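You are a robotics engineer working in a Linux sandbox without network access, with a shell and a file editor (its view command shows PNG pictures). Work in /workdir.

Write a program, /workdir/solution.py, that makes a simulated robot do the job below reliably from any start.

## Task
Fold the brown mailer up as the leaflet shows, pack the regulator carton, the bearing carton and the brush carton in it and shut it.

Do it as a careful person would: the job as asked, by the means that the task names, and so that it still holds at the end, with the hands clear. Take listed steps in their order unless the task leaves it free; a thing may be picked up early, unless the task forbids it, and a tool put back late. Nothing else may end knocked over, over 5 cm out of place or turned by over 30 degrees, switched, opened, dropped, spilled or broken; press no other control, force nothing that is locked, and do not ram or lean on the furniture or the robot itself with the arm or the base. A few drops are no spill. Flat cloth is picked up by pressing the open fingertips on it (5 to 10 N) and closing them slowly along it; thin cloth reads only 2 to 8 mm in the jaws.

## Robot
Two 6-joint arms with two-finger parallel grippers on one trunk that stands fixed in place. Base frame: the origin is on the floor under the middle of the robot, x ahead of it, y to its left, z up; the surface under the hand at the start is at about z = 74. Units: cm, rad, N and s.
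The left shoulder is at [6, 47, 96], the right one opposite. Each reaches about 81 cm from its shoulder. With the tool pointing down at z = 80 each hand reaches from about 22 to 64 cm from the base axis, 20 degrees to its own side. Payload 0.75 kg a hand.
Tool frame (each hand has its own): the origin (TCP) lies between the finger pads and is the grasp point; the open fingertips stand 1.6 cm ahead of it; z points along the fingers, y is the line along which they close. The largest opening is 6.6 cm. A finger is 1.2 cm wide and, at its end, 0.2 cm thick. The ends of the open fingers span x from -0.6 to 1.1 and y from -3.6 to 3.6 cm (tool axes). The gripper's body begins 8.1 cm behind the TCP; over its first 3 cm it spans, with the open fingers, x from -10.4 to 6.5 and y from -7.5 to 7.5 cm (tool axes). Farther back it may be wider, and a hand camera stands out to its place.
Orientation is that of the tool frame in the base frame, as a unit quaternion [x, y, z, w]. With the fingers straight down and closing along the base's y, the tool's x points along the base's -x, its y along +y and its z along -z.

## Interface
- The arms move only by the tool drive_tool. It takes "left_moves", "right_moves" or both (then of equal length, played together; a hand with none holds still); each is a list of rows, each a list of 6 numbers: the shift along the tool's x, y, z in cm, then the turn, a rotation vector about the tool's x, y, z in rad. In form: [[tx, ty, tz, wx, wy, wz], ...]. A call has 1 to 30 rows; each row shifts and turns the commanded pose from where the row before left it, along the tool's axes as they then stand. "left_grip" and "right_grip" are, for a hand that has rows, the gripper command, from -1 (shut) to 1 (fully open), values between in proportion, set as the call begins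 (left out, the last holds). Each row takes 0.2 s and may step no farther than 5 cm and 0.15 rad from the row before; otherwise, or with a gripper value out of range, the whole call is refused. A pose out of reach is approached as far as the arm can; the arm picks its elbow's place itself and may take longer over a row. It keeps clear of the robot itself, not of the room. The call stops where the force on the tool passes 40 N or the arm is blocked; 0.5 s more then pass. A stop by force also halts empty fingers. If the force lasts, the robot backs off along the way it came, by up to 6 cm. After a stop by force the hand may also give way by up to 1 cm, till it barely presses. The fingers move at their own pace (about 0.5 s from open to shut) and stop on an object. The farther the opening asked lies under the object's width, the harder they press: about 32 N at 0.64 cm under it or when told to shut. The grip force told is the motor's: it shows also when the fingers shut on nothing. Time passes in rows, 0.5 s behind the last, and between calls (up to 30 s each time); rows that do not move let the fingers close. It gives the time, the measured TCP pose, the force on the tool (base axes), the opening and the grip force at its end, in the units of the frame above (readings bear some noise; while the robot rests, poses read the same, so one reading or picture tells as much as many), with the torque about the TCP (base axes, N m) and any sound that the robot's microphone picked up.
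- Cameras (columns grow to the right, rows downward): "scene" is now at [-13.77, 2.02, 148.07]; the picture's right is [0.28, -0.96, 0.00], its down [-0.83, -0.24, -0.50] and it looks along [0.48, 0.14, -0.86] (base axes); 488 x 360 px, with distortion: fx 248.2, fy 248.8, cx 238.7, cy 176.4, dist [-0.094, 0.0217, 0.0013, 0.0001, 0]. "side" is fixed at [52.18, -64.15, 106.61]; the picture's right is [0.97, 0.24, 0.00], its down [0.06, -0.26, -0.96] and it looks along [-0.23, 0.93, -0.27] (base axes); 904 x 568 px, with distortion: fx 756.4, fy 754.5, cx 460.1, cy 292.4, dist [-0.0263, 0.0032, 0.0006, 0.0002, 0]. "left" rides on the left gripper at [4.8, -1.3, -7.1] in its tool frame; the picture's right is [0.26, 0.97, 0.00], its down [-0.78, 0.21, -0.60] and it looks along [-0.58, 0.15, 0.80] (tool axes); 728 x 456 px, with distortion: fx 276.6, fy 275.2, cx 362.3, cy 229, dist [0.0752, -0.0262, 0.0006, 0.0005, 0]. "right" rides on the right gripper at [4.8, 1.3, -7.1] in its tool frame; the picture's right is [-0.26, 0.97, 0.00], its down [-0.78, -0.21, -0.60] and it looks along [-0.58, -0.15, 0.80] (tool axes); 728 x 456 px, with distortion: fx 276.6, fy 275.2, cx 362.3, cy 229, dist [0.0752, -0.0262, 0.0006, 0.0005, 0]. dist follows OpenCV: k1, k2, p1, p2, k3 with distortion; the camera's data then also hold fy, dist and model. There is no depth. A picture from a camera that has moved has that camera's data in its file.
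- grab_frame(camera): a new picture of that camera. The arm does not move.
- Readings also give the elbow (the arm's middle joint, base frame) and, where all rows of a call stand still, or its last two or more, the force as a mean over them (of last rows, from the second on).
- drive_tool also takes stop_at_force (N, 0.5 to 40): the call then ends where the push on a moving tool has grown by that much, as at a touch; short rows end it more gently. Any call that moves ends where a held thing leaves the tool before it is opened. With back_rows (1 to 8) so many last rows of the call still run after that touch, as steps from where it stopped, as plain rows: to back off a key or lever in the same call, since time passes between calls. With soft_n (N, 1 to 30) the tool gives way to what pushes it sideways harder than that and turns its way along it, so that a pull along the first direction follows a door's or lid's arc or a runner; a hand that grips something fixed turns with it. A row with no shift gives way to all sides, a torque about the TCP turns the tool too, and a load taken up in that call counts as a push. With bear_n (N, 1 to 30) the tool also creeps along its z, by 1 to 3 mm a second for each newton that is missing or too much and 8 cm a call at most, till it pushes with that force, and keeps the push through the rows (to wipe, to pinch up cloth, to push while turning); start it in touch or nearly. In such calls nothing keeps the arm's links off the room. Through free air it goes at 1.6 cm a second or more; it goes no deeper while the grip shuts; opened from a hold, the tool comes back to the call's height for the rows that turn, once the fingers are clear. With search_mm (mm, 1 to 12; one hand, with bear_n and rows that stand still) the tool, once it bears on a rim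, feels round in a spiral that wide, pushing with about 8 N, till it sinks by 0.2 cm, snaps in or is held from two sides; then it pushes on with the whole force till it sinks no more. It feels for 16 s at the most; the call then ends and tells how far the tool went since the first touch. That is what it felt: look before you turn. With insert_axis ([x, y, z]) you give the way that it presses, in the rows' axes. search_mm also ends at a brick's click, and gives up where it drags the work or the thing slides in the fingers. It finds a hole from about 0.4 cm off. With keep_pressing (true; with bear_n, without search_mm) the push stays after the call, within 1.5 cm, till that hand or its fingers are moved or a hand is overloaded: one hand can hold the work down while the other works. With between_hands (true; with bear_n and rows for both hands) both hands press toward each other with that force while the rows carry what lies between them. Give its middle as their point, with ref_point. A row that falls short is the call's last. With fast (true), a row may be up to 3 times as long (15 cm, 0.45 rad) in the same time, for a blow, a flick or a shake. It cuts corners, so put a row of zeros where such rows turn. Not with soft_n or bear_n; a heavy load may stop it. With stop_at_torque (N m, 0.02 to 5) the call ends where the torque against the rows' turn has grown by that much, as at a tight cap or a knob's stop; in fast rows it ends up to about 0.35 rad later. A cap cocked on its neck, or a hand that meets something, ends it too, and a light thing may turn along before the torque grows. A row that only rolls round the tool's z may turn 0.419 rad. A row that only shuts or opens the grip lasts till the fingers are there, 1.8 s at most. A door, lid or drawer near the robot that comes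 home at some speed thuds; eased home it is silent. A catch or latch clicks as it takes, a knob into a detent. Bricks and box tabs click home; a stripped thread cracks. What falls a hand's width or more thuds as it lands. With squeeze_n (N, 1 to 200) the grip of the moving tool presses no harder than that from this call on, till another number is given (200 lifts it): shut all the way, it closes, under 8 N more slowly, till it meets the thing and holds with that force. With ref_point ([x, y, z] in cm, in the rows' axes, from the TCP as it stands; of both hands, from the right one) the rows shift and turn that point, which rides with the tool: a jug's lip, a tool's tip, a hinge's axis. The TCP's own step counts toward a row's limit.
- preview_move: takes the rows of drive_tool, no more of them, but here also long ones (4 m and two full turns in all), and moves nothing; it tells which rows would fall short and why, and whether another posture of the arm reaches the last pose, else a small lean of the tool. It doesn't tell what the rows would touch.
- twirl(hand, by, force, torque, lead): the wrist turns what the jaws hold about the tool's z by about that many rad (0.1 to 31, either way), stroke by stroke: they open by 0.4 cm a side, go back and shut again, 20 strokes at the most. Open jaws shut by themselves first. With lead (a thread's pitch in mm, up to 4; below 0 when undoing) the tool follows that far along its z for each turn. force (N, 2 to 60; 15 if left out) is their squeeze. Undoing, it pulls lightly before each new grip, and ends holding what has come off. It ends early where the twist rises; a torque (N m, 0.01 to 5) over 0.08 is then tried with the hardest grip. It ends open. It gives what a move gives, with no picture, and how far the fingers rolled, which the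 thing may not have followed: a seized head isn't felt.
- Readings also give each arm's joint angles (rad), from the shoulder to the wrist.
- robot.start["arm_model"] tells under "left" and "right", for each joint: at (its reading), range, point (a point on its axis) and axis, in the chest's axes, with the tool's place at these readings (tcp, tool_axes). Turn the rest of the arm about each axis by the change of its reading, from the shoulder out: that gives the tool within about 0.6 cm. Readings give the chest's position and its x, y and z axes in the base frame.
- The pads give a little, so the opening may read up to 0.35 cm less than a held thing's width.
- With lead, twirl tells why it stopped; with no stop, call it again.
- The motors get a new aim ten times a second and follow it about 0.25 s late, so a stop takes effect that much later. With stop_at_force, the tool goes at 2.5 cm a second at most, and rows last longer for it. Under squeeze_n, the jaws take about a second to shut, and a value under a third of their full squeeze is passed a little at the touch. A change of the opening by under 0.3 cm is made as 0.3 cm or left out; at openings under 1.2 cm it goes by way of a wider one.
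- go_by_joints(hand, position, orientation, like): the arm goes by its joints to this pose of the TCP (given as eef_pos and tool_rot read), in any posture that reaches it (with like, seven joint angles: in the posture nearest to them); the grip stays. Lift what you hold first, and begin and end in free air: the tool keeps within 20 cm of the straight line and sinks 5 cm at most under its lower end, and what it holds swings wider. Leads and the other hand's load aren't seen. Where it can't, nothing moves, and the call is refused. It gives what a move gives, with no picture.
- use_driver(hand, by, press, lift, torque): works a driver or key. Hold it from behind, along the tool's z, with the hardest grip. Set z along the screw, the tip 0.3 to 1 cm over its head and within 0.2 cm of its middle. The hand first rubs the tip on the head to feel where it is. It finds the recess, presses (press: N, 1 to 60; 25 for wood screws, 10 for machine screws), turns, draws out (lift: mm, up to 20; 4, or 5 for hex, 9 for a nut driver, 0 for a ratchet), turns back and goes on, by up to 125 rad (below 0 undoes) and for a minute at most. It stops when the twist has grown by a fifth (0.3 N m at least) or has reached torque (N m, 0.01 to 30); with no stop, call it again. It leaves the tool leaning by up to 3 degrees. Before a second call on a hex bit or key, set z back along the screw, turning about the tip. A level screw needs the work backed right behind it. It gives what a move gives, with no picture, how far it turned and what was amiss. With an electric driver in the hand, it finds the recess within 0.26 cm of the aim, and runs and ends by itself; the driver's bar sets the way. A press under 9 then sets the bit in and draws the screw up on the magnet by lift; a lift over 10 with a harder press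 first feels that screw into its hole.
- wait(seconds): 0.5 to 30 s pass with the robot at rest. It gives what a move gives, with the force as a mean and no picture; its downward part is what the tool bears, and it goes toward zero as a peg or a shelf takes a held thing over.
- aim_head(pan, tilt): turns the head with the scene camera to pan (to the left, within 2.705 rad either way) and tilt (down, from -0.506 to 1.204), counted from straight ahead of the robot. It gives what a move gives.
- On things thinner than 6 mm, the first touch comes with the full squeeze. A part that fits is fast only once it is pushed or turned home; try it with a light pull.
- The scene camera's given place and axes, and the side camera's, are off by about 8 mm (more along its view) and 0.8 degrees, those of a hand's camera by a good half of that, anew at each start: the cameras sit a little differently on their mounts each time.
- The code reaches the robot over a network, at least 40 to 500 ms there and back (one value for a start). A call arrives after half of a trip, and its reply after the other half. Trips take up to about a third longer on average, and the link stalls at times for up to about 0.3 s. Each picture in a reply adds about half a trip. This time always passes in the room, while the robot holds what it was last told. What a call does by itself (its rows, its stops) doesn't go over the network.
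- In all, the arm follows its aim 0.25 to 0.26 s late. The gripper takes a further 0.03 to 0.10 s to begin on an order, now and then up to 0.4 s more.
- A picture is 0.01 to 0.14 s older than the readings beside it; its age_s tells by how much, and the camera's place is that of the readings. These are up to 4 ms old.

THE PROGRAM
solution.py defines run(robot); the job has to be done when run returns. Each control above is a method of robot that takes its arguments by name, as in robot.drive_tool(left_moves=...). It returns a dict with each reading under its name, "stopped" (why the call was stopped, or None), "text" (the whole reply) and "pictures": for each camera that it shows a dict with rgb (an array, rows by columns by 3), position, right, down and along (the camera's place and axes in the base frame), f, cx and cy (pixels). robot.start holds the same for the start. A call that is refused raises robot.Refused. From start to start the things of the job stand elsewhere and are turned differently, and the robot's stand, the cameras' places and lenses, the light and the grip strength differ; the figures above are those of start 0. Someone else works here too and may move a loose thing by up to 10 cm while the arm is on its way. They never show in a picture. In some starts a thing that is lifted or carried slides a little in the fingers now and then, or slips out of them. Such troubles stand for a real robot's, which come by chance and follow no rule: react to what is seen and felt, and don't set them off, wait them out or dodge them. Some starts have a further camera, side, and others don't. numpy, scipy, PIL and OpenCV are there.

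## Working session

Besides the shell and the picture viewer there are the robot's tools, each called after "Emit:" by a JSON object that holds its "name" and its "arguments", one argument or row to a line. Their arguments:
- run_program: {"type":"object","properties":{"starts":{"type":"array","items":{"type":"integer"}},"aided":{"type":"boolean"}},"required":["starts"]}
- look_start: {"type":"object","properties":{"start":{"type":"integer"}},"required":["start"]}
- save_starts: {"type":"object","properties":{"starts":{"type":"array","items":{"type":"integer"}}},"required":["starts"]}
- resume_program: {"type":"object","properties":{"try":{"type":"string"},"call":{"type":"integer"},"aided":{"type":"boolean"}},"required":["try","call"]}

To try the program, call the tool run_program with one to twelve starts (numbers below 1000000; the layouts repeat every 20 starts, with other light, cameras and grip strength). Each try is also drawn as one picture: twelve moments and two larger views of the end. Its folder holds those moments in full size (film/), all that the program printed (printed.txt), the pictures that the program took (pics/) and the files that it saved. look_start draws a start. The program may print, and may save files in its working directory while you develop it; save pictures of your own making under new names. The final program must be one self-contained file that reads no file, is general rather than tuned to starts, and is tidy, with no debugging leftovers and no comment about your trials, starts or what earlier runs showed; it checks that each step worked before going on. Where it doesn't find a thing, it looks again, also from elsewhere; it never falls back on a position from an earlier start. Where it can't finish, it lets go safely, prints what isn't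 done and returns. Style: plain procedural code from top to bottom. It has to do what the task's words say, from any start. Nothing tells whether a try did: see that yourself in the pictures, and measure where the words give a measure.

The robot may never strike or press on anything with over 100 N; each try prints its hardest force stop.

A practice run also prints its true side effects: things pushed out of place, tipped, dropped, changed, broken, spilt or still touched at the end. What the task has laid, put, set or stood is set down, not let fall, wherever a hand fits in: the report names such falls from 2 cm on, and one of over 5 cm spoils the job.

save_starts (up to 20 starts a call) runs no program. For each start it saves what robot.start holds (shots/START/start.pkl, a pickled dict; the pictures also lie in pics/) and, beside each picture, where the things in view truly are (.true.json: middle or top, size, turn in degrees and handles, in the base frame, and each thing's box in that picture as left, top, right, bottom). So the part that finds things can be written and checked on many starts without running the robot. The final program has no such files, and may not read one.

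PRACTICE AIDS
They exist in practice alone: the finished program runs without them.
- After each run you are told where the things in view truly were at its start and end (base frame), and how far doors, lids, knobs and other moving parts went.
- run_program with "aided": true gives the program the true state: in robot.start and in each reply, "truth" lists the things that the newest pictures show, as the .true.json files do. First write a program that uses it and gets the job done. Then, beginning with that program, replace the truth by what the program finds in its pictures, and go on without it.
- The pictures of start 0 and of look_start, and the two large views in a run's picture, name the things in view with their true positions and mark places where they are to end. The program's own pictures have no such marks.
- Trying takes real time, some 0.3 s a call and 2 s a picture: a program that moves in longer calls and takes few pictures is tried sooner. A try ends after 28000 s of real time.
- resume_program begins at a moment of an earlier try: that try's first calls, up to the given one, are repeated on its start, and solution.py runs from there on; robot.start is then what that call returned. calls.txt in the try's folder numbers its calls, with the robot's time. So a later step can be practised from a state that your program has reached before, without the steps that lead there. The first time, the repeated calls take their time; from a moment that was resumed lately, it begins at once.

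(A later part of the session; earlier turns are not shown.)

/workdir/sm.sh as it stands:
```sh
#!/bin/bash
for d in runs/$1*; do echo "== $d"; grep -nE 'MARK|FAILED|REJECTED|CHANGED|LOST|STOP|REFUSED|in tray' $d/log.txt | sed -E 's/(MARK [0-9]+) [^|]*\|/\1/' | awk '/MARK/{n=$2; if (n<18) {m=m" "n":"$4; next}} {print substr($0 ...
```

Emit:
{"name": "run_program", "arguments": {
  "starts": [0,3,5,6,21,8],
  "aided": true
}}

```text
start 0: the program ran to its end; ended at 1202 s after 622 calls; force stops 6, the hardest at 60 N; side effects: none; picture: runs/070_start0/film.png
truly, at the start (base frame, cm): brown mailer middle [28.9, 13.6, 74.1], turned -48.0 degrees; regulator carton middle [49.3, -6.3, 75.0], turned 87.0 degrees; brown mailer inside top [29.2, 13.8, 74.3], turned -48.0 degrees; bearing carton middle [58.9, 16.7, 74.8], turned 136.0 degrees; brush carton middle [57.7, 5.0, 74.8], turned -144.0 degrees; brown mailer right front ear middle [29.6, -0.6, 74.1], turned to -0.0 degrees (shut 90.0, open 0.0); brown mailer right inner wall middle [42.2, -1.1, 74.1], turned to 0.0 degrees (shut 90.0, open 0.0); brown mailer right wall top middle [39.7, 1.6, 74.1], turned to 0.0 degrees (shut 90.0, open 0.0); brown mailer right outer wall middle [37.2, 4.4, 74.1], turned to -0.0 degrees (shut 90.0, open 0.0); brown mailer left lid wing middle [35.5, 33.3, 74.1], turned to 0.0 degrees (shut 90.0, open 0.0); brown mailer left back ear middle [28.2, 27.8, 74.1], turned to 0.0 degrees (shut 90.0, open 0.0); brown mailer lid middle [42.4, 25.6, 74.1], turned to -0.0 degrees (shut 90.0, open 0.0); brown mailer back wall middle [35.7, 19.7, 74.1], turned to -0.0 degrees (shut 90.0, open 0.0); brown mailer front wall middle [22.2, 7.5, 74.1], turned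 to 0.0 degrees (shut 90.0, open 0.0); brown mailer tuck flap middle [48.7, 31.4, 74.1], turned to -0.0 degrees (shut 90.0, open 0.0); brown mailer left outer wall middle [20.7, 22.7, 74.1], turned to -0.0 degrees (shut 90.0, open 0.0)
truly, at the end (base frame, cm): brown mailer middle [37.9, 0.0, 74.1], turned -85.0 degrees; regulator carton middle [37.3, -0.9, 75.3], turned 3.0 degrees; brown mailer inside top [38.3, 0.1, 74.3], turned -85.0 degrees; bearing carton middle [37.4, 2.6, 76.6], turned 3.0 degrees; brush carton middle [35.8, 5.7, 76.0], turned -175.0 degrees; brown mailer left lid wing middle [37.6, 7.7, 83.8], turned to 91.3 degrees (shut 90.0, open 0.0); brown mailer left wall top middle [37.2, 8.5, 81.1], turned to 89.5 degrees (shut 90.0, open 0.0); brown mailer left front ear middle [34.1, 8.2, 77.4], turned to 89.5 degrees (shut 90.0, open 0.0); brown mailer left outer wall middle [37.1, 8.9, 77.6], turned to 89.6 degrees (shut 90.0, open 0.0); brown mailer left inner wall middle [37.2, 8.2, 77.7], turned to 89.9 degrees (shut 90.0, open 0.0); brown mailer tuck flap middle [33.8, -0.3, 90.1], turned to 43.6 degrees (shut 90.0, open 0.0); brown mailer left back ear middle [40.3, 8.8, 77.5], turned to 89.5 degrees (shut 90.0, open 0.0); brown mailer right lid wing middle [39.0, -7.6, 83.8], turned to 89.6 degrees (shut 90.0, open 0.0); brown mailer right wall top middle [38.7, -8.4, 81.1], turned to 81.1 degrees (shut 90.0, open 0.0); brown mailer lid middle [40.3, 0.3, 85.4], turned to 39.0 degrees (shut 90.0, open 0.0); brown mailer right outer wall middle [38.7, -8.8, 77.6], turned to 89.7 degrees (shut 90.0, open 0.0)
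truly, parts that move: brown mailer right front ear turns from 90 (shut) to 0 (open) degrees: -0 at the start, -18.5 to 153.5 on the way, 89.5 at the end; brown mailer right inner wall turns from 90 (shut) to 0 (open) degrees: 0 at the start, 0 to 110.9 on the way, 98.2 at the end; brown mailer right wall top turns from 90 (shut) to 0 (open) degrees: 0 at the start, -3.1 to 84.2 on the way, 81.1 at the end; brown mailer right outer wall turns from 90 (shut) to 0 (open) degrees: -0 at the start, -1.5 to 90.3 on the way, 89.7 at the end; brown mailer left lid wing turns from 90 (shut) to 0 (open) degrees: 0 at the start, -7.1 to 171.4 on the way, 91.3 at the end; brown mailer left back ear turns from 90 (shut) to 0 (open) degrees: 0 at the start, -65.2 to 170 on the way, 89.5 at the end; brown mailer lid turns from 90 (shut) to 0 (open) degrees: -0 at the start, -0.2 to 87.5 on the way, 39 at the end; brown mailer back wall turns from 90 (shut) to 0 (open) degrees: -0 at the start, -0.1 to 160.5 on the way, 89.1 at the end

start 3: the program ran to its end; ended at 1003 s after 498 calls; force stops 0; side effects: none; picture: runs/070_start3/film.png
truly, at the start (base frame, cm): brown mailer middle [32.4, 7.3, 74.1], turned -48.0 degrees; regulator carton middle [37.9, -12.2, 75.0], turned 140.0 degrees; brown mailer inside top [32.7, 7.6, 74.3], turned -48.0 degrees; bearing carton middle [55.8, -2.6, 74.8], turned -137.0 degrees; brush carton middle [64.7, 9.8, 74.8], turned -62.0 degrees; brown mailer right front ear middle [33.0, -6.8, 74.1], turned to -0.0 degrees (shut 90.0, open 0.0); brown mailer left back ear middle [31.7, 21.5, 74.1], turned to 0.0 degrees (shut 90.0, open 0.0); brown mailer left lid wing middle [39.0, 27.0, 74.1], turned to 0.0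 degrees (shut 90.0, open 0.0); brown mailer back wall middle [39.1, 13.4, 74.1], turned to -0.0 degrees (shut 90.0, open 0.0); brown mailer lid middle [45.8, 19.4, 74.1], turned to -0.0 degrees (shut 90.0, open 0.0); brown mailer left outer wall middle [24.2, 16.5, 74.1], turned to -0.0 degrees (shut 90.0, open 0.0); brown mailer right wall top middle [43.1, -4.6, 74.1], turned to 0.0 degrees (shut 90.0, open 0.0); brown mailer right outer wall middle [40.6, -1.8, 74.1], turned to -0.0 degrees (shut 90.0, open 0.0); brown mailer right inner wall middle [45.6, -7.4, 74.1], turned to 0.0 degrees (shut 90.0, open 0.0); brown mailer left wall top middle [21.6, 19.3, 74.1], turned to 0.0 degrees (shut 90.0, open 0.0); brown mailer front wall middle [25.6, 1.3, 74.1], turned to 0.0 degrees (shut 90.0, open 0.0)
truly, at the end (base frame, cm): brown mailer middle [33.2, 1.1, 74.1], turned -91.0 degrees; regulator carton middle [32.9, 4.6, 75.3], turned 1.0 degrees; brown mailer inside top [33.6, 1.1, 74.3], turned -91.0 degrees; bearing carton middle [32.2, 5.0, 77.1], turned -1.0 degrees; brush carton middle [32.4, -1.5, 75.1], turned 1.0 degrees; brown mailer right wall top middle [33.1, -7.4, 81.0], turned to 92.5 degrees (shut 90.0, open 0.0); brown mailer left wall top middle [33.3, 9.6, 81.1], turned to 80.2 degrees (shut 90.0, open 0.0); brown mailer right front ear middle [30.0, -7.4, 77.5], turned to 89.5 degrees (shut 90.0, open 0.0); brown mailer right outer wall middle [33.1, -7.8, 77.6], turned to 89.6 degrees (shut 90.0, open 0.0); brown mailer right lid wing middle [33.3, -6.7, 78.3], turned to 89.2 degrees (shut 90.0, open 0.0); brown mailer right inner wall middle [33.1, -7.1, 77.6], turned to 86.9 degrees (shut 90.0, open 0.0); brown mailer left outer wall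 middle [33.3, 9.9, 77.6], turned to 89.7 degrees (shut 90.0, open 0.0); brown mailer left front ear middle [30.2, 9.6, 77.5], turned to 89.5 degrees (shut 90.0, open 0.0); brown mailer left inner wall middle [33.3, 9.2, 77.8], turned to 99.1 degrees (shut 90.0, open 0.0); brown mailer left lid wing middle [33.5, 8.7, 78.3], turned to 90.8 degrees (shut 90.0, open 0.0); brown mailer right back ear middle [36.2, -7.5, 77.4], turned to 89.5 degrees (shut 90.0, open 0.0)
truly, parts that move: brown mailer right front ear turns from 90 (shut) to 0 (open) degrees: -0 at the start, -24.3 to 155.2 on the way, 89.5 at the end; brown mailer left back ear turns from 90 (shut) to 0 (open) degrees: 0 at the start, -55 to 171.3 on the way, 89.5 at the end; brown mailer left lid wing turns from 90 (shut) to 0 (open) degrees: 0 at the start, -15.8 to 169.8 on the way, 90.8 at the end; brown mailer back wall turns from 90 (shut) to 0 (open) degrees: -0 at the start, -0.1 to 156.8 on the way, 90.4 at the end; brown mailer lid turns from 90 (shut) to 0 (open) degrees: -0 at the start, -1.2 to 91.5 on the way, 91.5 at the end; brown mailer left outer wall turns from 90 (shut) to 0 (open) degrees: -0 at the start, -0.8 to 90.4 on the way, 89.7 at the end; brown mailer right wall top turns from 90 (shut) to 0 (open) degrees: 0 at the start, -3 to 94.2 on the way, 92.5 at the end; brown mailer right outer wall turns from 90 (shut) to 0 (open) degrees: -0 at the start, -2.9 to 90.5 on the way, 89.6 at the end

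start 5: the program ran to its end; ended at 1369 s after 576 calls; force stops 1, the hardest at 42 N; side effects: none; picture: runs/070_start5/film.png
truly, at the start (base frame, cm): brown mailer middle [26.2, 22.2, 74.1], turned -41.0 degrees; regulator carton middle [42.6, -5.6, 75.0], turned 65.0 degrees; brown mailer inside top [26.4, 22.5, 74.3], turned -41.0 degrees; bearing carton middle [51.6, 10.5, 74.8], turned 58.0 degrees; brush carton middle [59.7, 5.3, 74.8], turned 2.0 degrees; brown mailer back wall middle [32.1, 29.1, 74.1], turned to -0.0 degrees (shut 90.0, open 0.0); brown mailer lid middle [37.9, 35.9, 74.1], turned to -0.0 degrees (shut 90.0, open 0.0); brown mailer left lid wing middle [30.1, 42.6, 74.1], turned to 0.0 degrees (shut 90.0, open 0.0); brown mailer left back ear middle [23.7, 36.2, 74.1], turned to 0.0 degrees (shut 90.0, open 0.0); brown mailer right lid wing middle [45.7, 29.2, 74.1], turned to 0.0 degrees (shut 90.0, open 0.0); brown mailer right back ear middle [40.4, 21.9, 74.1], turned to 0.0 degrees (shut 90.0, open 0.0); brown mailer tuck flap middle [43.5, 42.4, 74.1], turned to -0.0 degrees (shut 90.0, open 0.0); brown mailer left outer wall middle [16.8, 30.2, 74.1], turned to -0.0 degrees (shut 90.0, open 0.0); brown mailer left wall top middle [14.0, 32.7, 74.1], turned to 0.0 degrees (shut 90.0, open 0.0); brown mailer right outer wall middle [35.5, 14.2, 74.1], turned to -0.0 degrees (shut 90.0, open 0.0); brown mailer right front ear middle [28.7, 8.3, 74.1], turned to -0.0 degrees (shut 90.0, open 0.0)
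truly, at the end (base frame, cm): brown mailer middle [38.2, 1.0, 74.1], turned -92.0 degrees; regulator carton middle [37.0, 3.0, 75.3], turned -2.0 degrees; brown mailer inside top [38.6, 1.0, 74.3], turned -92.0 degrees; bearing carton middle [35.3, 4.6, 77.1], turned 0.0 degrees; brush carton middle [36.7, -1.6, 75.1], turned 178.0 degrees; brown mailer right wall top middle [37.9, -7.5, 81.1], turned to 80.7 degrees (shut 90.0, open 0.0); brown mailer left wall top middle [38.4, 9.5, 81.1], turned to 81.2 degrees (shut 90.0, open 0.0); brown mailer right lid wing middle [37.7, -6.6, 80.2], turned to 91.3 degrees (shut 90.0, open 0.0); brown mailer left lid wing middle [38.2, 8.7, 80.2], turned to 89.6 degrees (shut 90.0, open 0.0); brown mailer right outer wall middle [37.9, -7.9, 77.6], turned to 89.7 degrees (shut 90.0, open 0.0); brown mailer right front ear middle [34.8, -7.4, 77.5], turned to 89.5 degrees (shut 90.0, open 0.0); brown mailer left outer wall middle [38.5, 9.8, 77.6], turned to 89.6 degrees (shut 90.0, open 0.0); brown mailer left front ear middle [35.3, 9.6, 77.5], turned to 89.5 degrees (shut 90.0, open 0.0); brown mailer right inner wall middle [38.0, -7.2, 77.8], turned to 98.6 degrees (shut 90.0, open 0.0); brown mailer left inner wall middle [38.4, 9.1, 77.8], turned to 98.2 degrees (shut 90.0, open 0.0); brown mailer right back ear middle [41.1, -7.6, 77.5], turned to 89.5 degrees (shut 90.0, open 0.0)
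truly, parts that move: brown mailer back wall turns from 90 (shut) to 0 (open) degrees: -0 at the start, -0.1 to 161.8 on the way, 89.1 at the end; brown mailer lid turns from 90 (shut) to 0 (open) degrees: -0 at the start, -3.7 to 80.3 on the way, 73.8 at the end; brown mailer left lid wing turns from 90 (shut) to 0 (open) degrees: 0 at the start, -4.6 to 170.1 on the way, 89.6 at the end; brown mailer left back ear turns from 90 (shut) to 0 (open) degrees: 0 at the start, -71.7 to 169.5 on the way, 89.5 at the end; brown mailer right lid wing turns from 90 (shut) to 0 (open) degrees: 0 at the start, -15.1 to 169.9 on the way, 91.3 at the end; brown mailer right back ear turns from 90 (shut) to 0 (open) degrees: 0 at the start, -71.7 to 157.1 on the way, 89.5 at the end; brown mailer tuck flap turns from 90 (shut) to 0 (open) degrees: -0 at the start, -15.6 to 121.8 on the way, 100.6 at the end; brown mailer left outer wall turns from 90 (shut) to 0 (open) degrees: -0 at the start, -0.9 to 90.4 on the way, 89.6 at the end

start 6: the program ran to its end; ended at 1031 s after 514 calls; force stops 1, the hardest at 46 N; side effects: none; picture: runs/070_start6/film.png
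truly, at the start (base frame, cm): brown mailer middle [28.7, 21.4, 74.1], turned -6.0 degrees; regulator carton middle [42.4, -8.0, 75.0], turned -32.0 degrees; brown mailer inside top [28.7, 21.8, 74.3], turned -6.0 degrees; bearing carton middle [47.5, -0.1, 74.8], turned 67.0 degrees; brush carton middle [53.7, 6.3, 74.8], turned -97.0 degrees; mailer leaflet middle [64.5, 40.6, 87.3], turned -53.0 degrees; brown mailer right lid wing middle [40.7, 38.3, 74.1], turned to 0.0 degrees (shut 90.0, open 0.0); brown mailer right back ear middle [40.6, 29.2, 74.1], turned to 0.0 degrees (shut 90.0, open 0.0); brown mailer right front ear middle [38.7, 11.4, 74.1], turned to -0.0 degrees (shut 90.0, open 0.0); brown mailer front wall middle [27.8, 12.4, 74.1], turned to 0.0 degrees (shut 90.0, open 0.0); brown mailer lid middle [30.5, 39.4, 74.1], turned to -0.0 degrees (shut 90.0, open 0.0); brown mailer tuck flap middle [31.4, 47.9, 74.1], turned to -0.0 degrees (shut 90.0, open 0.0); brown mailer back wall middle [29.6, 30.5, 74.1], turned to -0.0 degrees (shut 90.0, open 0.0); brown mailer right wall top middle [44.7, 19.8, 74.1], turned to 0.0 degrees (shut 90.0, open 0.0); brown mailer right outer wall middle [40.9, 20.2, 74.1], turned to -0.0 degrees (shut 90.0, open 0.0); brown mailer right inner wall middle [48.4, 19.4, 74.1], turned to 0.0 degrees (shut 90.0, open 0.0)
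truly, at the end (base frame, cm): brown mailer middle [35.9, 1.2, 74.1], turned -84.0 degrees; regulator carton middle [35.1, 4.5, 75.3], turned 5.0 degrees; brown mailer inside top [36.3, 1.2, 74.3], turned -84.0 degrees; bearing carton middle [34.3, 5.0, 77.1], turned -176.0 degrees; brush carton middle [35.7, -1.7, 75.1], turned -176.0 degrees; brown mailer right wall top middle [36.7, -7.3, 81.1], turned to 79.5 degrees (shut 90.0, open 0.0); brown mailer left wall top middle [35.0, 9.7, 81.1], turned to 79.6 degrees (shut 90.0, open 0.0); brown mailer right front ear middle [33.6, -7.6, 77.5], turned to 89.5 degrees (shut 90.0, open 0.0); brown mailer right outer wall middle [36.8, -7.6, 77.6], turned to 89.7 degrees (shut 90.0, open 0.0); brown mailer right inner wall middle [36.7, -6.9, 77.8], turned to 99.8 degrees (shut 90.0, open 0.0); brown mailer right lid wing middle [36.8, -6.5, 78.3], turned to 89.4 degrees (shut 90.0, open 0.0); brown mailer right back ear middle [39.8, -7.0, 77.4], turned to 89.5 degrees (shut 90.0, open 0.0); brown mailer left outer wall middle [35.0, 10.0, 77.6], turned to 89.7 degrees (shut 90.0, open 0.0); brown mailer left front ear middle [31.9, 9.4, 77.5], turned to 89.5 degrees (shut 90.0, open 0.0); brown mailer left inner wall middle [35.1, 9.3, 77.8], turned to 99.7 degrees (shut 90.0, open 0.0); brown mailer left lid wing middle [35.3, 8.9, 78.3], turned to 89.2 degrees (shut 90.0, open 0.0)
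truly, parts that move: brown mailer right lid wing turns from 90 (shut) to 0 (open) degrees: 0 at the start, -1.1 to 172 on the way, 89.4 at the end; brown mailer right back ear turns from 90 (shut) to 0 (open) degrees: 0 at the start, -63.5 to 157.8 on the way, 89.5 at the end; brown mailer right front ear turns from 90 (shut) to 0 (open) degrees: -0 at the start, -19.6 to 152.4 on the way, 89.5 at the end; brown mailer front wall turns from 90 (shut) to 0 (open) degrees: 0 at the start, 0 to 146.5 on the way, 89.3 at the end; brown mailer lid turns from 90 (shut) to 0 (open) degrees: -0 at the start, -2.1 to 91.5 on the way, 91.5 at the end; brown mailer tuck flap turns from 90 (shut) to 0 (open) degrees: -0 at the start, -16.3 to 118.8 on the way, 88.1 at the end; brown mailer back wall turns from 90 (shut) to 0 (open) degrees: -0 at the start, -0 to 159.6 on the way, 90.9 at the end; brown mailer right wall top turns from 90 (shut) to 0 (open) degrees: 0 at the start, -3.2 to 90.7 on the way, 79.5 at the end

start 21: the program ran to its end; ended at 1147 s after 556 calls; force stops 0; side effects: none; picture: runs/070_start21/film.png
truly, at the start (base frame, cm): brown mailer middle [26.4, 20.6, 74.1], turned -35.0 degrees; regulator carton middle [51.1, 1.4, 75.0], turned -86.0 degrees; brown mailer inside top [26.6, 21.0, 74.3], turned -35.0 degrees; bearing carton middle [33.4, -9.2, 74.8], turned -171.0 degrees; brush carton middle [57.8, 17.3, 74.8], turned -51.0 degrees; mailer leaflet middle [64.6, 38.0, 87.3], turned -47.0 degrees; brown mailer tuck flap middle [41.7, 42.4, 74.1], turned to -0.0 degrees (shut 90.0, open 0.0); brown mailer lid middle [36.8, 35.4, 74.1], turned to -0.0 degrees (shut 90.0, open 0.0); brown mailer right lid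 wing middle [45.2, 29.5, 74.1], turned to 0.0 degrees (shut 90.0, open 0.0); brown mailer back wall middle [31.7, 28.1, 74.1], turned to -0.0 degrees (shut 90.0, open 0.0); brown mailer right back ear middle [40.6, 21.6, 74.1], turned to 0.0 degrees (shut 90.0, open 0.0); brown mailer left lid wing middle [28.4, 41.3, 74.1], turned to 0.0 degrees (shut 90.0, open 0.0); brown mailer right front ear middle [30.3, 7.0, 74.1], turned to -0.0 degrees (shut 90.0, open 0.0); brown mailer left back ear middle [22.6, 34.3, 74.1], turned to 0.0 degrees (shut 90.0, open 0.0); brown mailer right outer wall middle [36.5, 13.6, 74.1], turned to -0.0 degrees (shut 90.0, open 0.0); brown mailer front wall middle [21.2, 13.2, 74.1], turned to 0.0 degrees (shut 90.0, open 0.0)
truly, at the end (base frame, cm): brown mailer middle [33.9, 2.4, 74.1], turned -87.0 degrees; regulator carton middle [33.1, 5.2, 75.3], turned 3.0 degrees; brown mailer inside top [34.3, 2.5, 74.3], turned -87.0 degrees; bearing carton middle [32.0, 5.8, 77.1], turned 3.0 degrees; brush carton middle [32.8, -0.5, 75.1], turned -179.0 degrees; brown mailer right wall top middle [34.3, -6.1, 81.0], turned to 92.2 degrees (shut 90.0, open 0.0); brown mailer left wall top middle [33.5, 10.9, 81.1], turned to 80.3 degrees (shut 90.0, open 0.0); brown mailer right front ear middle [31.1, -6.2, 77.5], turned to 89.5 degrees (shut 90.0, open 0.0); brown mailer right outer wall middle [34.3, -6.4, 77.6], turned to 89.6 degrees (shut 90.0, open 0.0); brown mailer right lid wing middle [34.4, -5.3, 78.3], turned to 89.2 degrees (shut 90.0, open 0.0); brown mailer right inner wall middle [34.2, -5.7, 77.6], turned to 87.2 degrees (shut 90.0, open 0.0); brown mailer left outer wall middle [33.4, 11.3, 77.6], turned to 89.7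 degrees (shut 90.0, open 0.0); brown mailer left front ear middle [30.3, 10.8, 77.5], turned to 89.5 degrees (shut 90.0, open 0.0); brown mailer left inner wall middle [33.5, 10.6, 77.8], turned to 99.1 degrees (shut 90.0, open 0.0); brown mailer left lid wing middle [33.7, 10.1, 78.3], turned to 91.5 degrees (shut 90.0, open 0.0); brown mailer right back ear middle [37.3, -5.9, 77.4], turned to 89.5 degrees (shut 90.0, open 0.0)
truly, parts that move: brown mailer tuck flap turns from 90 (shut) to 0 (open) degrees: -0 at the start, -15.8 to 118 on the way, 88.1 at the end; brown mailer lid turns from 90 (shut) to 0 (open) degrees: -0 at the start, -1.2 to 91.5 on the way, 91.5 at the end; brown mailer right lid wing turns from 90 (shut) to 0 (open) degrees: 0 at the start, 0 to 172 on the way, 89.2 at the end; brown mailer back wall turns from 90 (shut) to 0 (open) degrees: -0 at the start, -0.1 to 157.8 on the way, 89.7 at the end; brown mailer right back ear turns from 90 (shut) to 0 (open) degrees: 0 at the start, -58.2 to 155 on the way, 89.5 at the end; brown mailer left lid wing turns from 90 (shut) to 0 (open) degrees: 0 at the start, -15.9 to 169.9 on the way, 91.5 at the end; brown mailer right front ear turns from 90 (shut) to 0 (open) degrees: -0 at the start, -16.8 to 153.6 on the way, 89.5 at the end; brown mailer left back ear turns from 90 (shut) to 0 (open) degrees: 0 at the start, -58.2 to 168.5 on the way, 89.5 at the end

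start 8: the program ran to its end; ended at 1026 s after 508 calls; force stops 0; side effects: none; picture: runs/070_start8/film.png
truly, at the start (base frame, cm): brown mailer middle [30.1, 12.0, 74.1], turned -27.0 degrees; regulator carton middle [43.0, -17.7, 75.0], turned 162.0 degrees; brown mailer inside top [30.3, 12.4, 74.3], turned -27.0 degrees; bearing carton middle [53.7, 15.2, 74.8], turned -130.0 degrees; brush carton middle [62.2, 5.5, 74.8], turned -119.0 degrees; brown mailer right front ear middle [35.8, -1.0, 74.1], turned to -0.0 degrees (shut 90.0, open 0.0); brown mailer front wall middle [26.0, 3.9, 74.1], turned to 0.0 degrees (shut 90.0, open 0.0); brown mailer back wall middle [34.2, 20.1, 74.1], turned to -0.0 degrees (shut 90.0, open 0.0); brown mailer right outer wall middle [41.0, 6.4, 74.1], turned to -0.0 degrees (shut 90.0, open 0.0); brown mailer right wall top middle [44.4, 4.7, 74.1], turned to 0.0 degrees (shut 90.0, open 0.0); brown mailer right inner wall middle [47.7, 3.0, 74.1], turned to 0.0 degrees (shut 90.0, open 0.0); brown mailer left back ear middle [24.4, 25.0, 74.1], turned to 0.0 degrees (shut 90.0, open 0.0); brown mailer left outer wall middle [19.1, 17.6, 74.1], turned to -0.0 degrees (shut 90.0, open 0.0); brown mailer lid middle [38.3, 28.1, 74.1], turned to -0.0 degrees (shut 90.0, open 0.0); brown mailer right back ear middle [44.0, 15.0, 74.1], turned to 0.0 degrees (shut 90.0, open 0.0); brown mailer left lid wing middle [29.1, 32.7, 74.1], turned to 0.0 degrees (shut 90.0, open 0.0)
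truly, at the end (base frame, cm): brown mailer middle [33.2, 2.0, 74.1], turned -89.0 degrees; regulator carton middle [33.0, 5.0, 75.3], turned -1.0 degrees; brown mailer inside top [33.6, 2.0, 74.3], turned -89.0 degrees; bearing carton middle [31.5, 6.2, 77.1], turned -1.0 degrees; brush carton middle [32.4, -0.8, 75.1], turned -179.0 degrees; brown mailer right wall top middle [33.4, -6.6, 81.1], turned to 80.0 degrees (shut 90.0, open 0.0); brown mailer left wall top middle [33.0, 10.5, 81.1], turned to 81.4 degrees (shut 90.0, open 0.0); brown mailer right front ear middle [30.3, -6.6, 77.5], turned to 89.5 degrees (shut 90.0, open 0.0); brown mailer right outer wall middle [33.4, -6.9, 77.6], turned to 89.7 degrees (shut 90.0, open 0.0); brown mailer right lid wing middle [33.6, -5.8, 78.3], turned to 89.2 degrees (shut 90.0, open 0.0); brown mailer right inner wall middle [33.4, -6.2, 77.8], turned to 99.3 degrees (shut 90.0, open 0.0); brown mailer left outer wall middle [33.0, 10.8, 77.6], turned to 89.7 degrees (shut 90.0, open 0.0); brown mailer left front ear middle [29.9, 10.4, 77.5], turned to 89.5 degrees (shut 90.0, open 0.0); brown mailer left lid wing middle [33.2, 9.7, 78.3], turned to 89.2 degrees (shut 90.0, open 0.0); brown mailer left inner wall middle [33.0, 10.1, 77.8], turned to 97.9 degrees (shut 90.0, open 0.0); brown mailer right back ear middle [36.5, -6.5, 77.4], turned to 89.5 degrees (shut 90.0, open 0.0)
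truly, parts that move: brown mailer right front ear turns from 90 (shut) to 0 (open) degrees: -0 at the start, -20.7 to 160.9 on the way, 89.5 at the end; brown mailer front wall turns from 90 (shut) to 0 (open) degrees: 0 at the start, 0 to 147 on the way, 89.4 at the end; brown mailer back wall turns from 90 (shut) to 0 (open) degrees: -0 at the start, -0.1 to 160.3 on the way, 90.4 at the end; brown mailer right outer wall turns from 90 (shut) to 0 (open) degrees: -0 at the start, -1 to 90.3 on the way, 89.7 at the end; brown mailer right wall top turns from 90 (shut) to 0 (open) degrees: 0 at the start, -3.1 to 91.2 on the way, 80 at the end; brown mailer right inner wall turns from 90 (shut) to 0 (open) degrees: 0 at the start, 0 to 109.6 on the way, 99.3 at the end; brown mailer left back ear turns from 90 (shut) to 0 (open) degrees: 0 at the start, -65.8 to 171 on the way, 89.5 at the end; brown mailer left outer wall turns from 90 (shut) to 0 (open) degrees: -0 at the start, -0.6 to 90.3 on the way, 89.7 at the end
```

```bash
cd /workdir; ./sm.sh 070 | cut -c1-200
```

```text
== runs/070_start0
323:309 iron:1738 r [6.1 -1.4 8.2] e [0. -0.6 -0.6] F [-1 0 -1] w 0.0 STOP
404: view 50 in tray regulator 17.04 
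428: view 53 in tray bearing 9.24 
458:443 put:1103 l [3.8 -0.3 7.1] e [0.7 1.2 4.7] F [-11 -2 16] w 3.5 the left wrist leant on something, up to 14 N stopped in row 3 (left hand): the force on the tool passed its limit at 60 N (the re
460:445 put:1103 l [4.5 0.1 6.7] e [1.4 1.6 5.9] F [-4 2 -9] w 3.5 liw=88 the left wrist leant on something, up to 34 N hardest press of base, trunk or arm so far: 33 N stopped in row 1 (left hand): t
463: view 59 in tray brush 12.29 
468: view 60 glance:853 right REJECTED wrong=25.4 [33.27 2.1 -89.23] lid=3.0 tuck=14.3 err [-0.93 0.4 -4.23] 
472: view 62 glance:853 right REJECTED wrong=33.1 [33.27 2.1 -89.23] lid=21.4 tuck=6.7 err [-0.93 0.4 -4.23] 
476: view 64 glance:853 right REJECTED wrong=36.0 [33.27 2.1 -89.23] lid=22.4 tuck=5.0 err [-0.93 0.4 -4.23] 
482: view 67 glance:853 left REJECTED wrong=7.9 [33.63 1.91 -87.89] lid=19.3 tuck=12.8 err [-0.57 0.21 -2.89] 
486: view 69 glance:853 left REJECTED wrong=5.3 [33.63 1.91 -87.89] lid=22.0 tuck=5.6 err [-0.57 0.21 -2.89] 
490: view 71 glance:853 left REJECTED wrong=4.9 [33.63 1.91 -87.89] lid=22.7 tuck=4.5 err [-0.57 0.21 -2.89] 
555:532 press_lid:1952 r [-0.4 -2.5 10.5] e [-0.4 2.6 3.7] F [1 0 3] w 6.61 hardest press of base, trunk or arm so far: 36 N STOP
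561: doubts glance:853 [1.1, -5.1, 6.6, 20.9] CHANGED {'lid': 35, 'tuck': 55}
589:564 tuck_in:1938 r [-0.3 -2.6 10.1] e [-1.1 -0.2 2.5] F [0 -1 3] w 4.09 hardest press of base, trunk or arm so far: 36 N STOP
595:570 press_lid:1952 r [-0.5 -2.8 10.5] e [-0.5 2.3 3.7] F [-1 0 3] w 6.61 hardest press of base, trunk or arm so far: 36 N STOP
601: doubts glance:853 [1.4, -4.8, 7.3, 17.8] CHANGED {'lid': 35, 'tuck': 55}
638: view 80 glance:853 right REJECTED wrong=25.5 [36.39 0.76 -80.99] lid=90.0 tuck=90.0 err [-1.41 0.66 4.01] 
639: doubts glance:853 [1.5, 5.8, 23.9, 13.7] CHANGED {'lid': 50, 'tuck': 60}
648:FAILED [('shut_lid', 1976)] Stuck('the lid does not stay shut')
marks 1:25 2:67 3:98 4:124 5:187 6:201 7:220 8:232 9:252 10:310 11:355 12:366 13:392 14:415 15:449 16:477 17:505
== runs/070_start21
450: view 55 in tray regulator 18.56 
472: view 58 in tray bearing 10.93 
497: view 61 in tray brush 7.81 
541:525 dip_lid:1900 r [4.4 -7.1 10.5] e [-0.1 0.2 0.3] F [4 -2 5] w 0.21 @33.0,2.5,74.1 -89/0 l=63 right hand out of reach, approached as far as the arm can: row 18 (row 18: the arm would meet the ro
574:MARK 18 call 556 t 1146.2 @33.9,2.4,74.1 -87/0 tf=88 l=92 rlw=89 bw=90 rbe=90 llw=92 rfe=90 lbe=90 row=90 fw=89 low=90 lwt=80 liw=99 rwt=92 lfe=90 riw=87 
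marks 1:27 2:92 3:147 4:173 5:235 6:250 7:269 8:281 9:301 10:360 11:403 12:414 13:439 14:460 15:484 16:496 17:524
== runs/070_start3
383: view 48 in tray regulator 13.29 
406: view 51 in tray bearing 10.06 
432: view 54 in tray brush 7.68 
437: view 55 glance:853 right REJECTED wrong=2.8 [33.49 1.46 -88.73] lid=3.3 tuck=10.7 err [0.49 0.36 1.27] 
441: view 57 glance:853 right REJECTED wrong=2.0 [33.49 1.46 -88.73] lid=3.4 tuck=7.7 err [0.49 0.36 1.27] 
445: view 59 glance:853 right REJECTED wrong=2.1 [33.49 1.46 -88.73] lid=3.4 tuck=7.7 err [0.49 0.36 1.27] 
520:MARK 18 call 498 t 1002.8 @33.2,1.1,74.1 -91/0 rfe=90 lbe=90 llw=91 bw=90 l=92 low=90 rwt=92 row=90 riw=87 lwt=80 fw=89 liw=99 tf=88 lfe=90 rlw=89 rbe=90 
marks 1:25 2:48 3:78 4:104 5:166 6:181 7:201 8:213 9:233 10:292 11:336 12:347 13:368 14:391 15:418 16:438 17:466
== runs/070_start5
46:PICK FAILED
228: doubts glance:853 [0.6, 3.2] CHANGED {'back': 50}
430:418 put:1103 r [-3.1 1. 8.8] e [-0.9 2.5 4.8] F [1 1 10] w 5.14 @36.1,1.6,74.9 -88/8 reg[38.1, 4.4, 82.7]4/19 tf=100 stopped in row 1 (right hand): the force on the tool passed its limit at 42 N (
436: view 59 in tray regulator 14.52 
458: view 62 in tray bearing 9.26 
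483: view 65 in tray brush 14.2 
591:FAILED [('shut_lid', 1976)] Stuck('the lid does not stay shut')
marks 1:26 2:89 3:118 4:144 5:216 6:237 7:256 8:268 9:288 10:345 11:388 12:399 13:425 14:446 15:471 16:483 17:511
== runs/070_start6
107:102 rock:1273 l [-2.3 25.9 2.9] e [-0.1 -0.7 -3.2] F [-3 0 3] w 6.57 STOP
406: view 50 in tray regulator 16.28 
429: view 53 in tray bearing 10.01 
455: view 56 in tray brush 6.95 
533:MARK 18 call 514 t 1030.5 @35.9,1.2,74.1 -84/0 rlw=89 rbe=90 rfe=90 fw=89 l=92 tf=88 bw=91 rwt=80 row=90 riw=100 lbe=90 llw=89 low=90 lwt=80 lfe=90 liw=100 
marks 1:26 2:84 3:115 4:141 5:210 6:225 7:244 8:256 9:276 10:317 11:361 12:372 13:394 14:417 15:441 16:453 17:481
== runs/070_start8
391: view 48 in tray regulator 17.24 
415: view 51 in tray bearing 10.07 
450: view 57 in tray brush 7.72 
527:MARK 18 call 508 t 1025.8 @33.2,2.0,74.1 -89/0 rfe=90 fw=89 bw=90 row=90 rwt=80 riw=99 lbe=90 low=90 l=92 rbe=90 llw=89 tf=88 lwt=81 rlw=89 liw=98 lfe=90 
marks 1:25 2:66 3:97 4:123 5:194 6:210 7:229 8:241 9:261 10:301 11:346 12:357 13:379 14:402 15:436 16:448 17:476
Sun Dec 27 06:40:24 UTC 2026
```

```bash
cd /workdir; awk '/MARK 12 /,/MARK 16 /' runs/070_start0/log.txt | cut -c1-210 | head -104
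```

```text
MARK 12 bring the tray to the packing place | call 366 t 744.8 @33.6,1.8,74.1 -89/0 rfe=90 riw=96 rwt=84 row=90 lbe=90 bw=90 fw=90 tf=10 low=90 lwt=80 liw=100 lfe=90 rbe=90 
367 travel:804 l [-30.9 -2.9 22.] e [0. -0. 0.] F [0 0 -3] w 6.61 
369 travel:804 r [12.8 19.6 8.7] e [-0.1 0.1 0.] F [5 -7 0] w 6.61 
 view 48 approach:1048 right regulator 0.8 [52.99 -8.07 89.53] true ([53.1, -8.0, 75.0], 89.0)
 pick regulator hand=right lean=12 mount=1 tilt=0 None
371 lower_onto:1071 r [11.6 19.9 4.7] e [-0.3 0.4 0.5] F [0 0 1] w 6.61 
372 lower_onto:1071 r [11.9 19.4 2.5] e [0.1 -0.1 -0.3] F [-1 2 2] w 6.61 
 view 49 lower_onto:1072 right regulator 0.66 [53. -8.06 89.32] true ([53.1, -8.0, 75.0], 89.0)
374 lower_onto:1076 r [12.1 19.1 1.] e [0.2 -0.4 -0.6] F [4 -6 1] w 6.61 
375 lower_onto:1076 r [11.8 19.6 0.8] e [-0.1 0.1 0.1] F [-1 2 0] w 6.61 
376 pick:1084 r [11.8 19.6 0.8] e [-0. -0. -0.] F [-2 3 1] w 5.12 
377 pick:1086 r [12.1 19.4 4.5] e [0.2 -0.2 -0.8] F [0 -1 -3] w 5.12 reg[52.9, -8.4, 78.7]89/1 
380 travel:804 r [19.1 -2.6 6.4] e [0.1 0.4 0.4] F [2 -2 -1] w 5.12 reg[32.6, -17.7, 80.1]1/14 
381 put:1098 r [-2. -1.4 9.6] e [0.2 0.1 0.] F [5 -2 -1] w 5.12 reg[33.2, 3.4, 83.3]1/15 
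382 put:1103 r [-2.2 -1.4 8.4] e [-0. 0.1 -0.] F [-2 1 0] w 5.12 reg[33.2, 3.6, 82.1]1/15 
383 put:1103 r [-2.3 -1.5 5.8] e [-0.1 0. 0.] F [-1 1 0] w 5.12 reg[33.1, 3.6, 79.5]1/15 
384 put:1103 r [-2.2 -1.6 3.6] e [-0. -0.1 -0.2] F [2 0 0] w 5.12 reg[33.0, 3.5, 77.3]1/16 
385 put:1103 r [-2.2 -1.6 2.9] e [0. -0.1 0.] F [0 0 1] w 5.12 reg[33.0, 3.5, 76.6]1/16 
386 put:1103 r [-2.3 -1.6 2.5] e [-0.1 -0.1 0.4] F [2 -4 7] w 5.15 
387 put:1105 r [-2.3 -1.7 2.] e [-0.1 -0.2 -0.2] F [3 -2 2] w 5.18 reg[33.0, 3.7, 75.8]1/7 
388 put:1108 r [-2.3 -1.7 1.] e [-0.1 -0.2 -0.1] F [1 -1 13] w 5.21 reg[33.1, 3.6, 75.3]2/0 
389 put:1111 r [-2. -1.6 2.4] e [0.2 -0.1 -0.7] F [0 0 -3] w 5.8 
390 put:1113 r [-2. -1.4 8.9] e [0.2 0.1 -0.7] F [1 0 -2] w 5.8 
 view 50 in tray regulator 17.04 
392 pack:1217 r [18.8 -2.8 6.2] e [-0.2 0.2 0.2] F [-1 2 1] w 5.8 
MARK 13 pack the regulator carton | call 392 t 795.9 @33.6,1.7,74.1 -89/0 rfe=90 riw=96 rwt=84 row=90 lbe=90 bw=90 fw=90 tf=10 low=90 lwt=80 liw=100 lfe=90 rbe=90 
393 travel:804 r [34.3 -4.3 21.9] e [-0. -0.2 -0.1] F [-3 3 1] w 6.58 
394 travel:804 l [-13. 25.5 8.4] e [0. 0.1 -0.1] F [-4 -5 0] w 6.61 
 view 51 approach:1048 left bearing 0.81 [60. 14.96 179.64] true ([60.1, 14.9, 74.8], 179.0)
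 pick bearing hand=left lean=22 mount=-1 tilt=0 None
396 lower_onto:1071 l [-13. 27. 4.2] e [-0.1 -0.3 -0.2] F [-5 -6 1] w 6.61 
397 lower_onto:1071 l [-13.2 27.2 2.6] e [-0.3 -0.1 -0.3] F [-1 -2 2] w 6.61 
 view 52 lower_onto:1072 left bearing 0.68 [59.99 14.93 179.9] true ([60.1, 14.9, 74.8], 179.0)
399 lower_onto:1076 l [-13.3 27.2 1.3] e [-0.4 -0.1 -0.4] F [-5 -6 2] w 6.61 
400 lower_onto:1076 l [-13. 27.4 0.9] e [-0.1 0.1 0.1] F [-4 -5 2] w 6.61 
401 pick:1084 l [-12.9 27.7 1.2] e [0.2 0.2 0.3] F [0 -2 1] w 4.51 
402 pick:1086 l [-12.7 27.2 4.8] e [0.2 -0.1 -0.6] F [-1 0 -3] w 4.51 bea[59.6, 14.7, 78.5]179/1 
404 travel:804 l [-18.9 -2.6 6.2] e [0.1 0.4 0.3] F [1 1 1] w 4.51 bea[31.1, 21.1, 80.2]0/24 
405 put:1098 l [-2.9 -1.4 9.5] e [-0.1 0.1 -0.1] F [-5 -3 0] w 4.51 bea[32.5, 5.1, 83.4]0/23 
406 put:1103 l [-2.8 -1.4 8.3] e [-0. 0.1 -0.] F [1 0 2] w 4.51 bea[32.6, 5.0, 82.3]0/23 
407 put:1103 l [-2.8 -1.5 5.8] e [0. -0. 0.1] F [1 1 1] w 4.51 bea[32.4, 5.0, 79.7]0/22 
408 put:1103 l [-2.9 -1.6 4.8] e [-0.1 -0.1 0.] F [1 1 0] w 4.51 bea[32.4, 5.0, 78.7]0/22 
409 put:1103 l [-3. -1.7 4.1] e [-0.2 -0.2 -0.] F [-6 -3 3] w 4.51 bea[32.2, 5.2, 77.9]-1/22 
410 put:1105 l [-3. -1.6 4.] e [-0.2 -0.1 -0.1] F [-5 -2 6] w 4.56 
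411 put:1108 l [-3. -1.2 3.2] e [-0.2 0.3 -0.3] F [-2 -1 8] w 4.56 bea[32.6, 5.2, 77.1]1/0 
412 put:1111 l [-2.7 -1.1 5.1] e [0.1 0.4 -0.4] F [-1 -1 -3] w 5.15 
413 put:1113 l [-2.8 -1.2 9.2] e [0. 0.3 -0.3] F [-1 0 -3] w 5.15 
 view 53 in tray bearing 9.24 
415 pack:1217 l [-18.5 -3.1 6.1] e [0.5 -0.1 0.2] F [1 1 2] w 5.15 
MARK 14 pack the bearing carton | call 415 t 839.7 @33.6,1.9,74.1 -89/0 rfe=90 riw=96 rwt=84 row=90 lbe=90 bw=90 fw=90 tf=10 low=90 lwt=80 liw=100 lfe=90 rbe=90 
417 travel:804 l [-3.8 23.1 9.1] e [-0.2 0. -0.2] F [-4 -5 2] w 6.55 
 view 54 approach:1048 left brush 0.73 [57.67 5.01 216.09] true ([57.7, 5.0, 74.8], -144.0)
419 lower_onto:1071 l [-2.2 25.1 5.2] e [-0.2 -0.1 -0.2] F [-5 -6 1] w 0.0 
420 lower_onto:1071 l [-2.2 25.3 3.8] e [-0.2 0.2 -0.1] F [1 2 2] w 0.0 
 view 55 lower_onto:1072 left brush 0.68 [57.62 5. 216.68] true ([57.7, 5.0, 74.8], -144.0)
422 lower_onto:1076 l [-2.1 25.1 2.7] e [-0.1 -0. -0.1] F [0 -1 2] w 0.0 
423 lower_onto:1076 l [-1.9 25.2 2.2] e [0.1 0.1 0.3] F [-2 -3 3] w 0.0 
424 rake:1124 l [-1.9 25.3 2.1] e [0.1 0.2 0.5] F [-6 -7 16] w 0.0 
425 rake:1125 l [-1.9 25.3 2.1] e [0. -0. 0.] F [-5 -4 11] w 0.0 
426 rake:1128 l [-6.8 19.1 2.] e [0.3 0.1 -0.1] F [6 7 4] w 0.0 bru[51.7, 9.7, 74.8]-143/0 
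427 rake:1130 l [-6.9 18.9 4.3] e [-0.1 -0.2 -0.7] F [-1 -1 -2] w 0.0 
428 rake:1131 l [-8. 17.8 10.4] e [-0. 0. -0.3] F [3 5 -2] w 6.61 
 view 56 rake:1132 left brush 0.77 [51.47 9.86 216.45] true ([51.7, 9.8, 74.8], -143.0)
430 travel:804 l [-6.9 17.7 9.3] e [0.2 -0. 0.6] F [-6 -7 0] w 6.61 
 view 57 approach:1048 left brush 0.62 [51.49 9.8 216.25] true ([51.7, 9.8, 74.8], -143.0)
 pick brush hand=left lean=0 mount=1 tilt=0 None
432 lower_onto:1071 l [-6.9 17.7 4.2] e [0.2 -0.1 0.] F [1 1 2] w 5.8 
433 lower_onto:1071 l [-6.9 17.7 2.6] e [0.2 -0. -0.] F [1 0 1] w 5.8 
 view 58 lower_onto:1072 left brush 0.66 [51.48 9.69 216.9] true ([51.7, 9.8, 74.8], -143.0)
435 lower_onto:1076 l [-6.9 17.7 1.6] e [0.2 -0. 0.1] F [0 0 2] w 5.8 
436 lower_onto:1076 l [-7. 17.6 0.5] e [0.1 -0.2 -0.2] F [-1 -2 2] w 5.8 
437 pick:1084 l [-7. 17.6 0.6] e [0. 0.1 0.2] F [-6 -7 1] w 3.5 
438 pick:1086 l [-7.4 17.8 4.5] e [-0.4 0.1 -0.8] F [1 1 -3] w 3.5 bru[51.7, 10.3, 78.3]-144/4 
439 travel:804 l [-18.2 -2.9 5.6] e [0.8 0.1 0.9] F [-3 -4 13] w 3.5 @32.5,2.1,74.4 -79/2 reg[31.8, 3.7, 75.6]13/2 bea[31.1, 5.3, 77.4]11/2 bru[31.1, 20.3, 79.5]179/3 llw=4 l=33 lwt=84 liw=96 
440 put:1098 l [2.1 0.1 8.3] e [-1. 1.6 0.1] F [-9 -2 3] w 3.5 @36.1,-6.6,74.1 -86/0 reg[35.3, -4.5, 75.3]6/0 bea[34.8, -2.8, 77.1]5/0 bru[34.3, 0.2, 82.2]-176/3 llw=6 l=19 tf=13 lwt=88 liw=91 the left wrist le
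441 put:1103 l [2.7 0.1 8.1] e [-0.4 1.6 1.1] F [-5 2 12] w 3.5 bru[34.3, -0.4, 82.0]-176/0 the left wrist leant on something, up to 9 N
442 put:1103 l [3.7 -0.3 7.2] e [0.6 1.2 2.7] F [-15 1 23] w 3.5 @36.9,-7.3,74.1 -86/0 reg[35.7, -5.2, 75.3]7/0 bea[35.5, -3.5, 77.1]5/0 bru[34.0, -1.4, 81.1]-177/2 l=35 bw=85 tf=2 lwt=94 liw=86 the left wrist 
443 put:1103 l [3.8 -0.3 7.1] e [0.7 1.2 4.7] F [-11 -2 16] w 3.5 the left wrist leant on something, up to 14 N stopped in row 3 (left hand): the force on the tool passed its limit at 60 N (the readings are fro
444 put:1103 l [4.4 0.1 6.6] e [1.3 1.6 5.1] F [-19 -10 29] w 3.5 @37.0,-7.5,74.5 -86/3 reg[35.9, -5.4, 75.7]7/3 bea[35.7, -3.7, 77.5]5/3 bru[34.3, -2.1, 80.6]-176/3 l=42 fw=87 lwt=92 the left wrist leant on so
445 put:1103 l [4.5 0.1 6.7] e [1.4 1.6 5.9] F [-4 2 -9] w 3.5 liw=88 the left wrist leant on something, up to 34 N hardest press of base, trunk or arm so far: 33 N stopped in row 1 (left hand): the force on th
446 put:1111 l [4.6 -0.5 6.8] e [1.5 1. 3.9] F [-7 10 4] w 3.95 @37.4,-7.7,74.1 -86/0 reg[36.1, -5.4, 75.3]6/0 bea[35.9, -3.7, 77.1]4/0 bru[34.6, -2.4, 78.8]-178/0 l=36 bw=88 tf=-0 the left wrist leant on somet
447 put:1113 l [3.2 -1.3 8.1] e [0.1 0.2 -0.1] F [-3 2 -12] w 4.09 @36.6,-6.1,74.8 -87/4 reg[35.3, -3.8, 76.1]4/4 bea[35.2, -2.2, 78.1]3/4 bru[34.0, -1.0, 79.8]-179/4 tf=-2 the left wrist leant on something, up
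 view 59 in tray brush 12.29 
449 pack:1217 l [-19. -2.9 5.] e [0. 0.1 0.4] F [0 0 0] w 4.2 @34.2,1.7,74.1 -85/0 reg[32.9, 4.2, 75.3]6/0 bea[32.7, 5.9, 77.1]5/0 bru[31.4, 7.1, 78.8]-176/0 l=19 tf=9 the left wrist leant on something, up to 1
MARK 15 pack the brush carton | call 449 t 898.0 @34.2,1.7,74.1 -85/0 rfe=90 riw=96 rwt=83 row=90 llw=6 lbe=90 l=19 bw=90 fw=89 tf=9 low=90 lwt=91 liw=89 lfe=90 rbe=90 
450 travel:804 r [21.1 -2.5 15.] e [0.1 -0. -0.] F [-1 0 1] w 6.58 hardest press of base, trunk or arm so far: 36 N
451 glance:851 r [21. -2.5 14.9] e [-0. 0. -0.1] F [0 2 2] w 6.58 hardest press of base, trunk or arm so far: 36 N
 view 60 glance:853 right REJECTED wrong=25.4 [33.27 2.1 -89.23] lid=3.0 tuck=14.3 err [-0.93 0.4 -4.23] 
 find_mailer search:834 0.72 [32. 1.5 -83.23]
 view 61 search:839 scene wrong=0.7 [33.94 1.85 -84.01] lid=21.4 tuck=6.7 err [-0.26 0.15 0.99] 
454 glance:851 r [21.1 -2.5 14.9] e [0.1 0. -0.1] F [-1 2 1] w 6.58 hardest press of base, trunk or arm so far: 36 N
 view 62 glance:853 right REJECTED wrong=33.1 [33.27 2.1 -89.23] lid=21.4 tuck=6.7 err [-0.93 0.4 -4.23] 
 find_mailer search:834 1.16 [34. 1.5 -83.23]
 view 63 search:839 scene wrong=0.7 [34. 1.84 -83.94] lid=22.4 tuck=5.0 err [-0.2 0.14 1.06] 
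457 glance:851 r [21. -2.5 14.8] e [0. -0. -0.2] F [0 0 1] w 6.58 hardest press of base, trunk or arm so far: 36 N
 view 64 glance:853 right REJECTED wrong=36.0 [33.27 2.1 -89.23] lid=22.4 tuck=5.0 err [-0.93 0.4 -4.23] 
 find_mailer search:834 1.16 [34. 1.5 -83.23]
 view 65 search:839 scene wrong=0.7 [33.98 1.83 -83.99] lid=22.4 tuck=4.9 err [-0.22 0.13 1.01] 
 view 66 glance:860 scene wrong=0.6 [33.63 1.91 -87.89] lid=19.3 tuck=12.8 err [-0.57 0.21 -2.89] 
461 travel:804 l [-21.1 -2.7 14.9] e [-0.1 -0.2 -0.1] F [3 3 -1] w 6.61 hardest press of base, trunk or arm so far: 36 N
462 glance:851 l [-21.2 -2.7 14.9] e [-0.2 -0.2 -0.1] F [1 1 -1] w 6.61 hardest press of base, trunk or arm so far: 36 N
 view 67 glance:853 left REJECTED wrong=7.9 [33.63 1.91 -87.89] lid=19.3 tuck=12.8 err [-0.57 0.21 -2.89] 
 find_mailer search:834 1.16 [34. 1.5 -81.89]
 view 68 search:839 scene wrong=0.7 [33.96 1.85 -83.74] lid=22.0 tuck=5.6 err [-0.24 0.15 1.26] 
```

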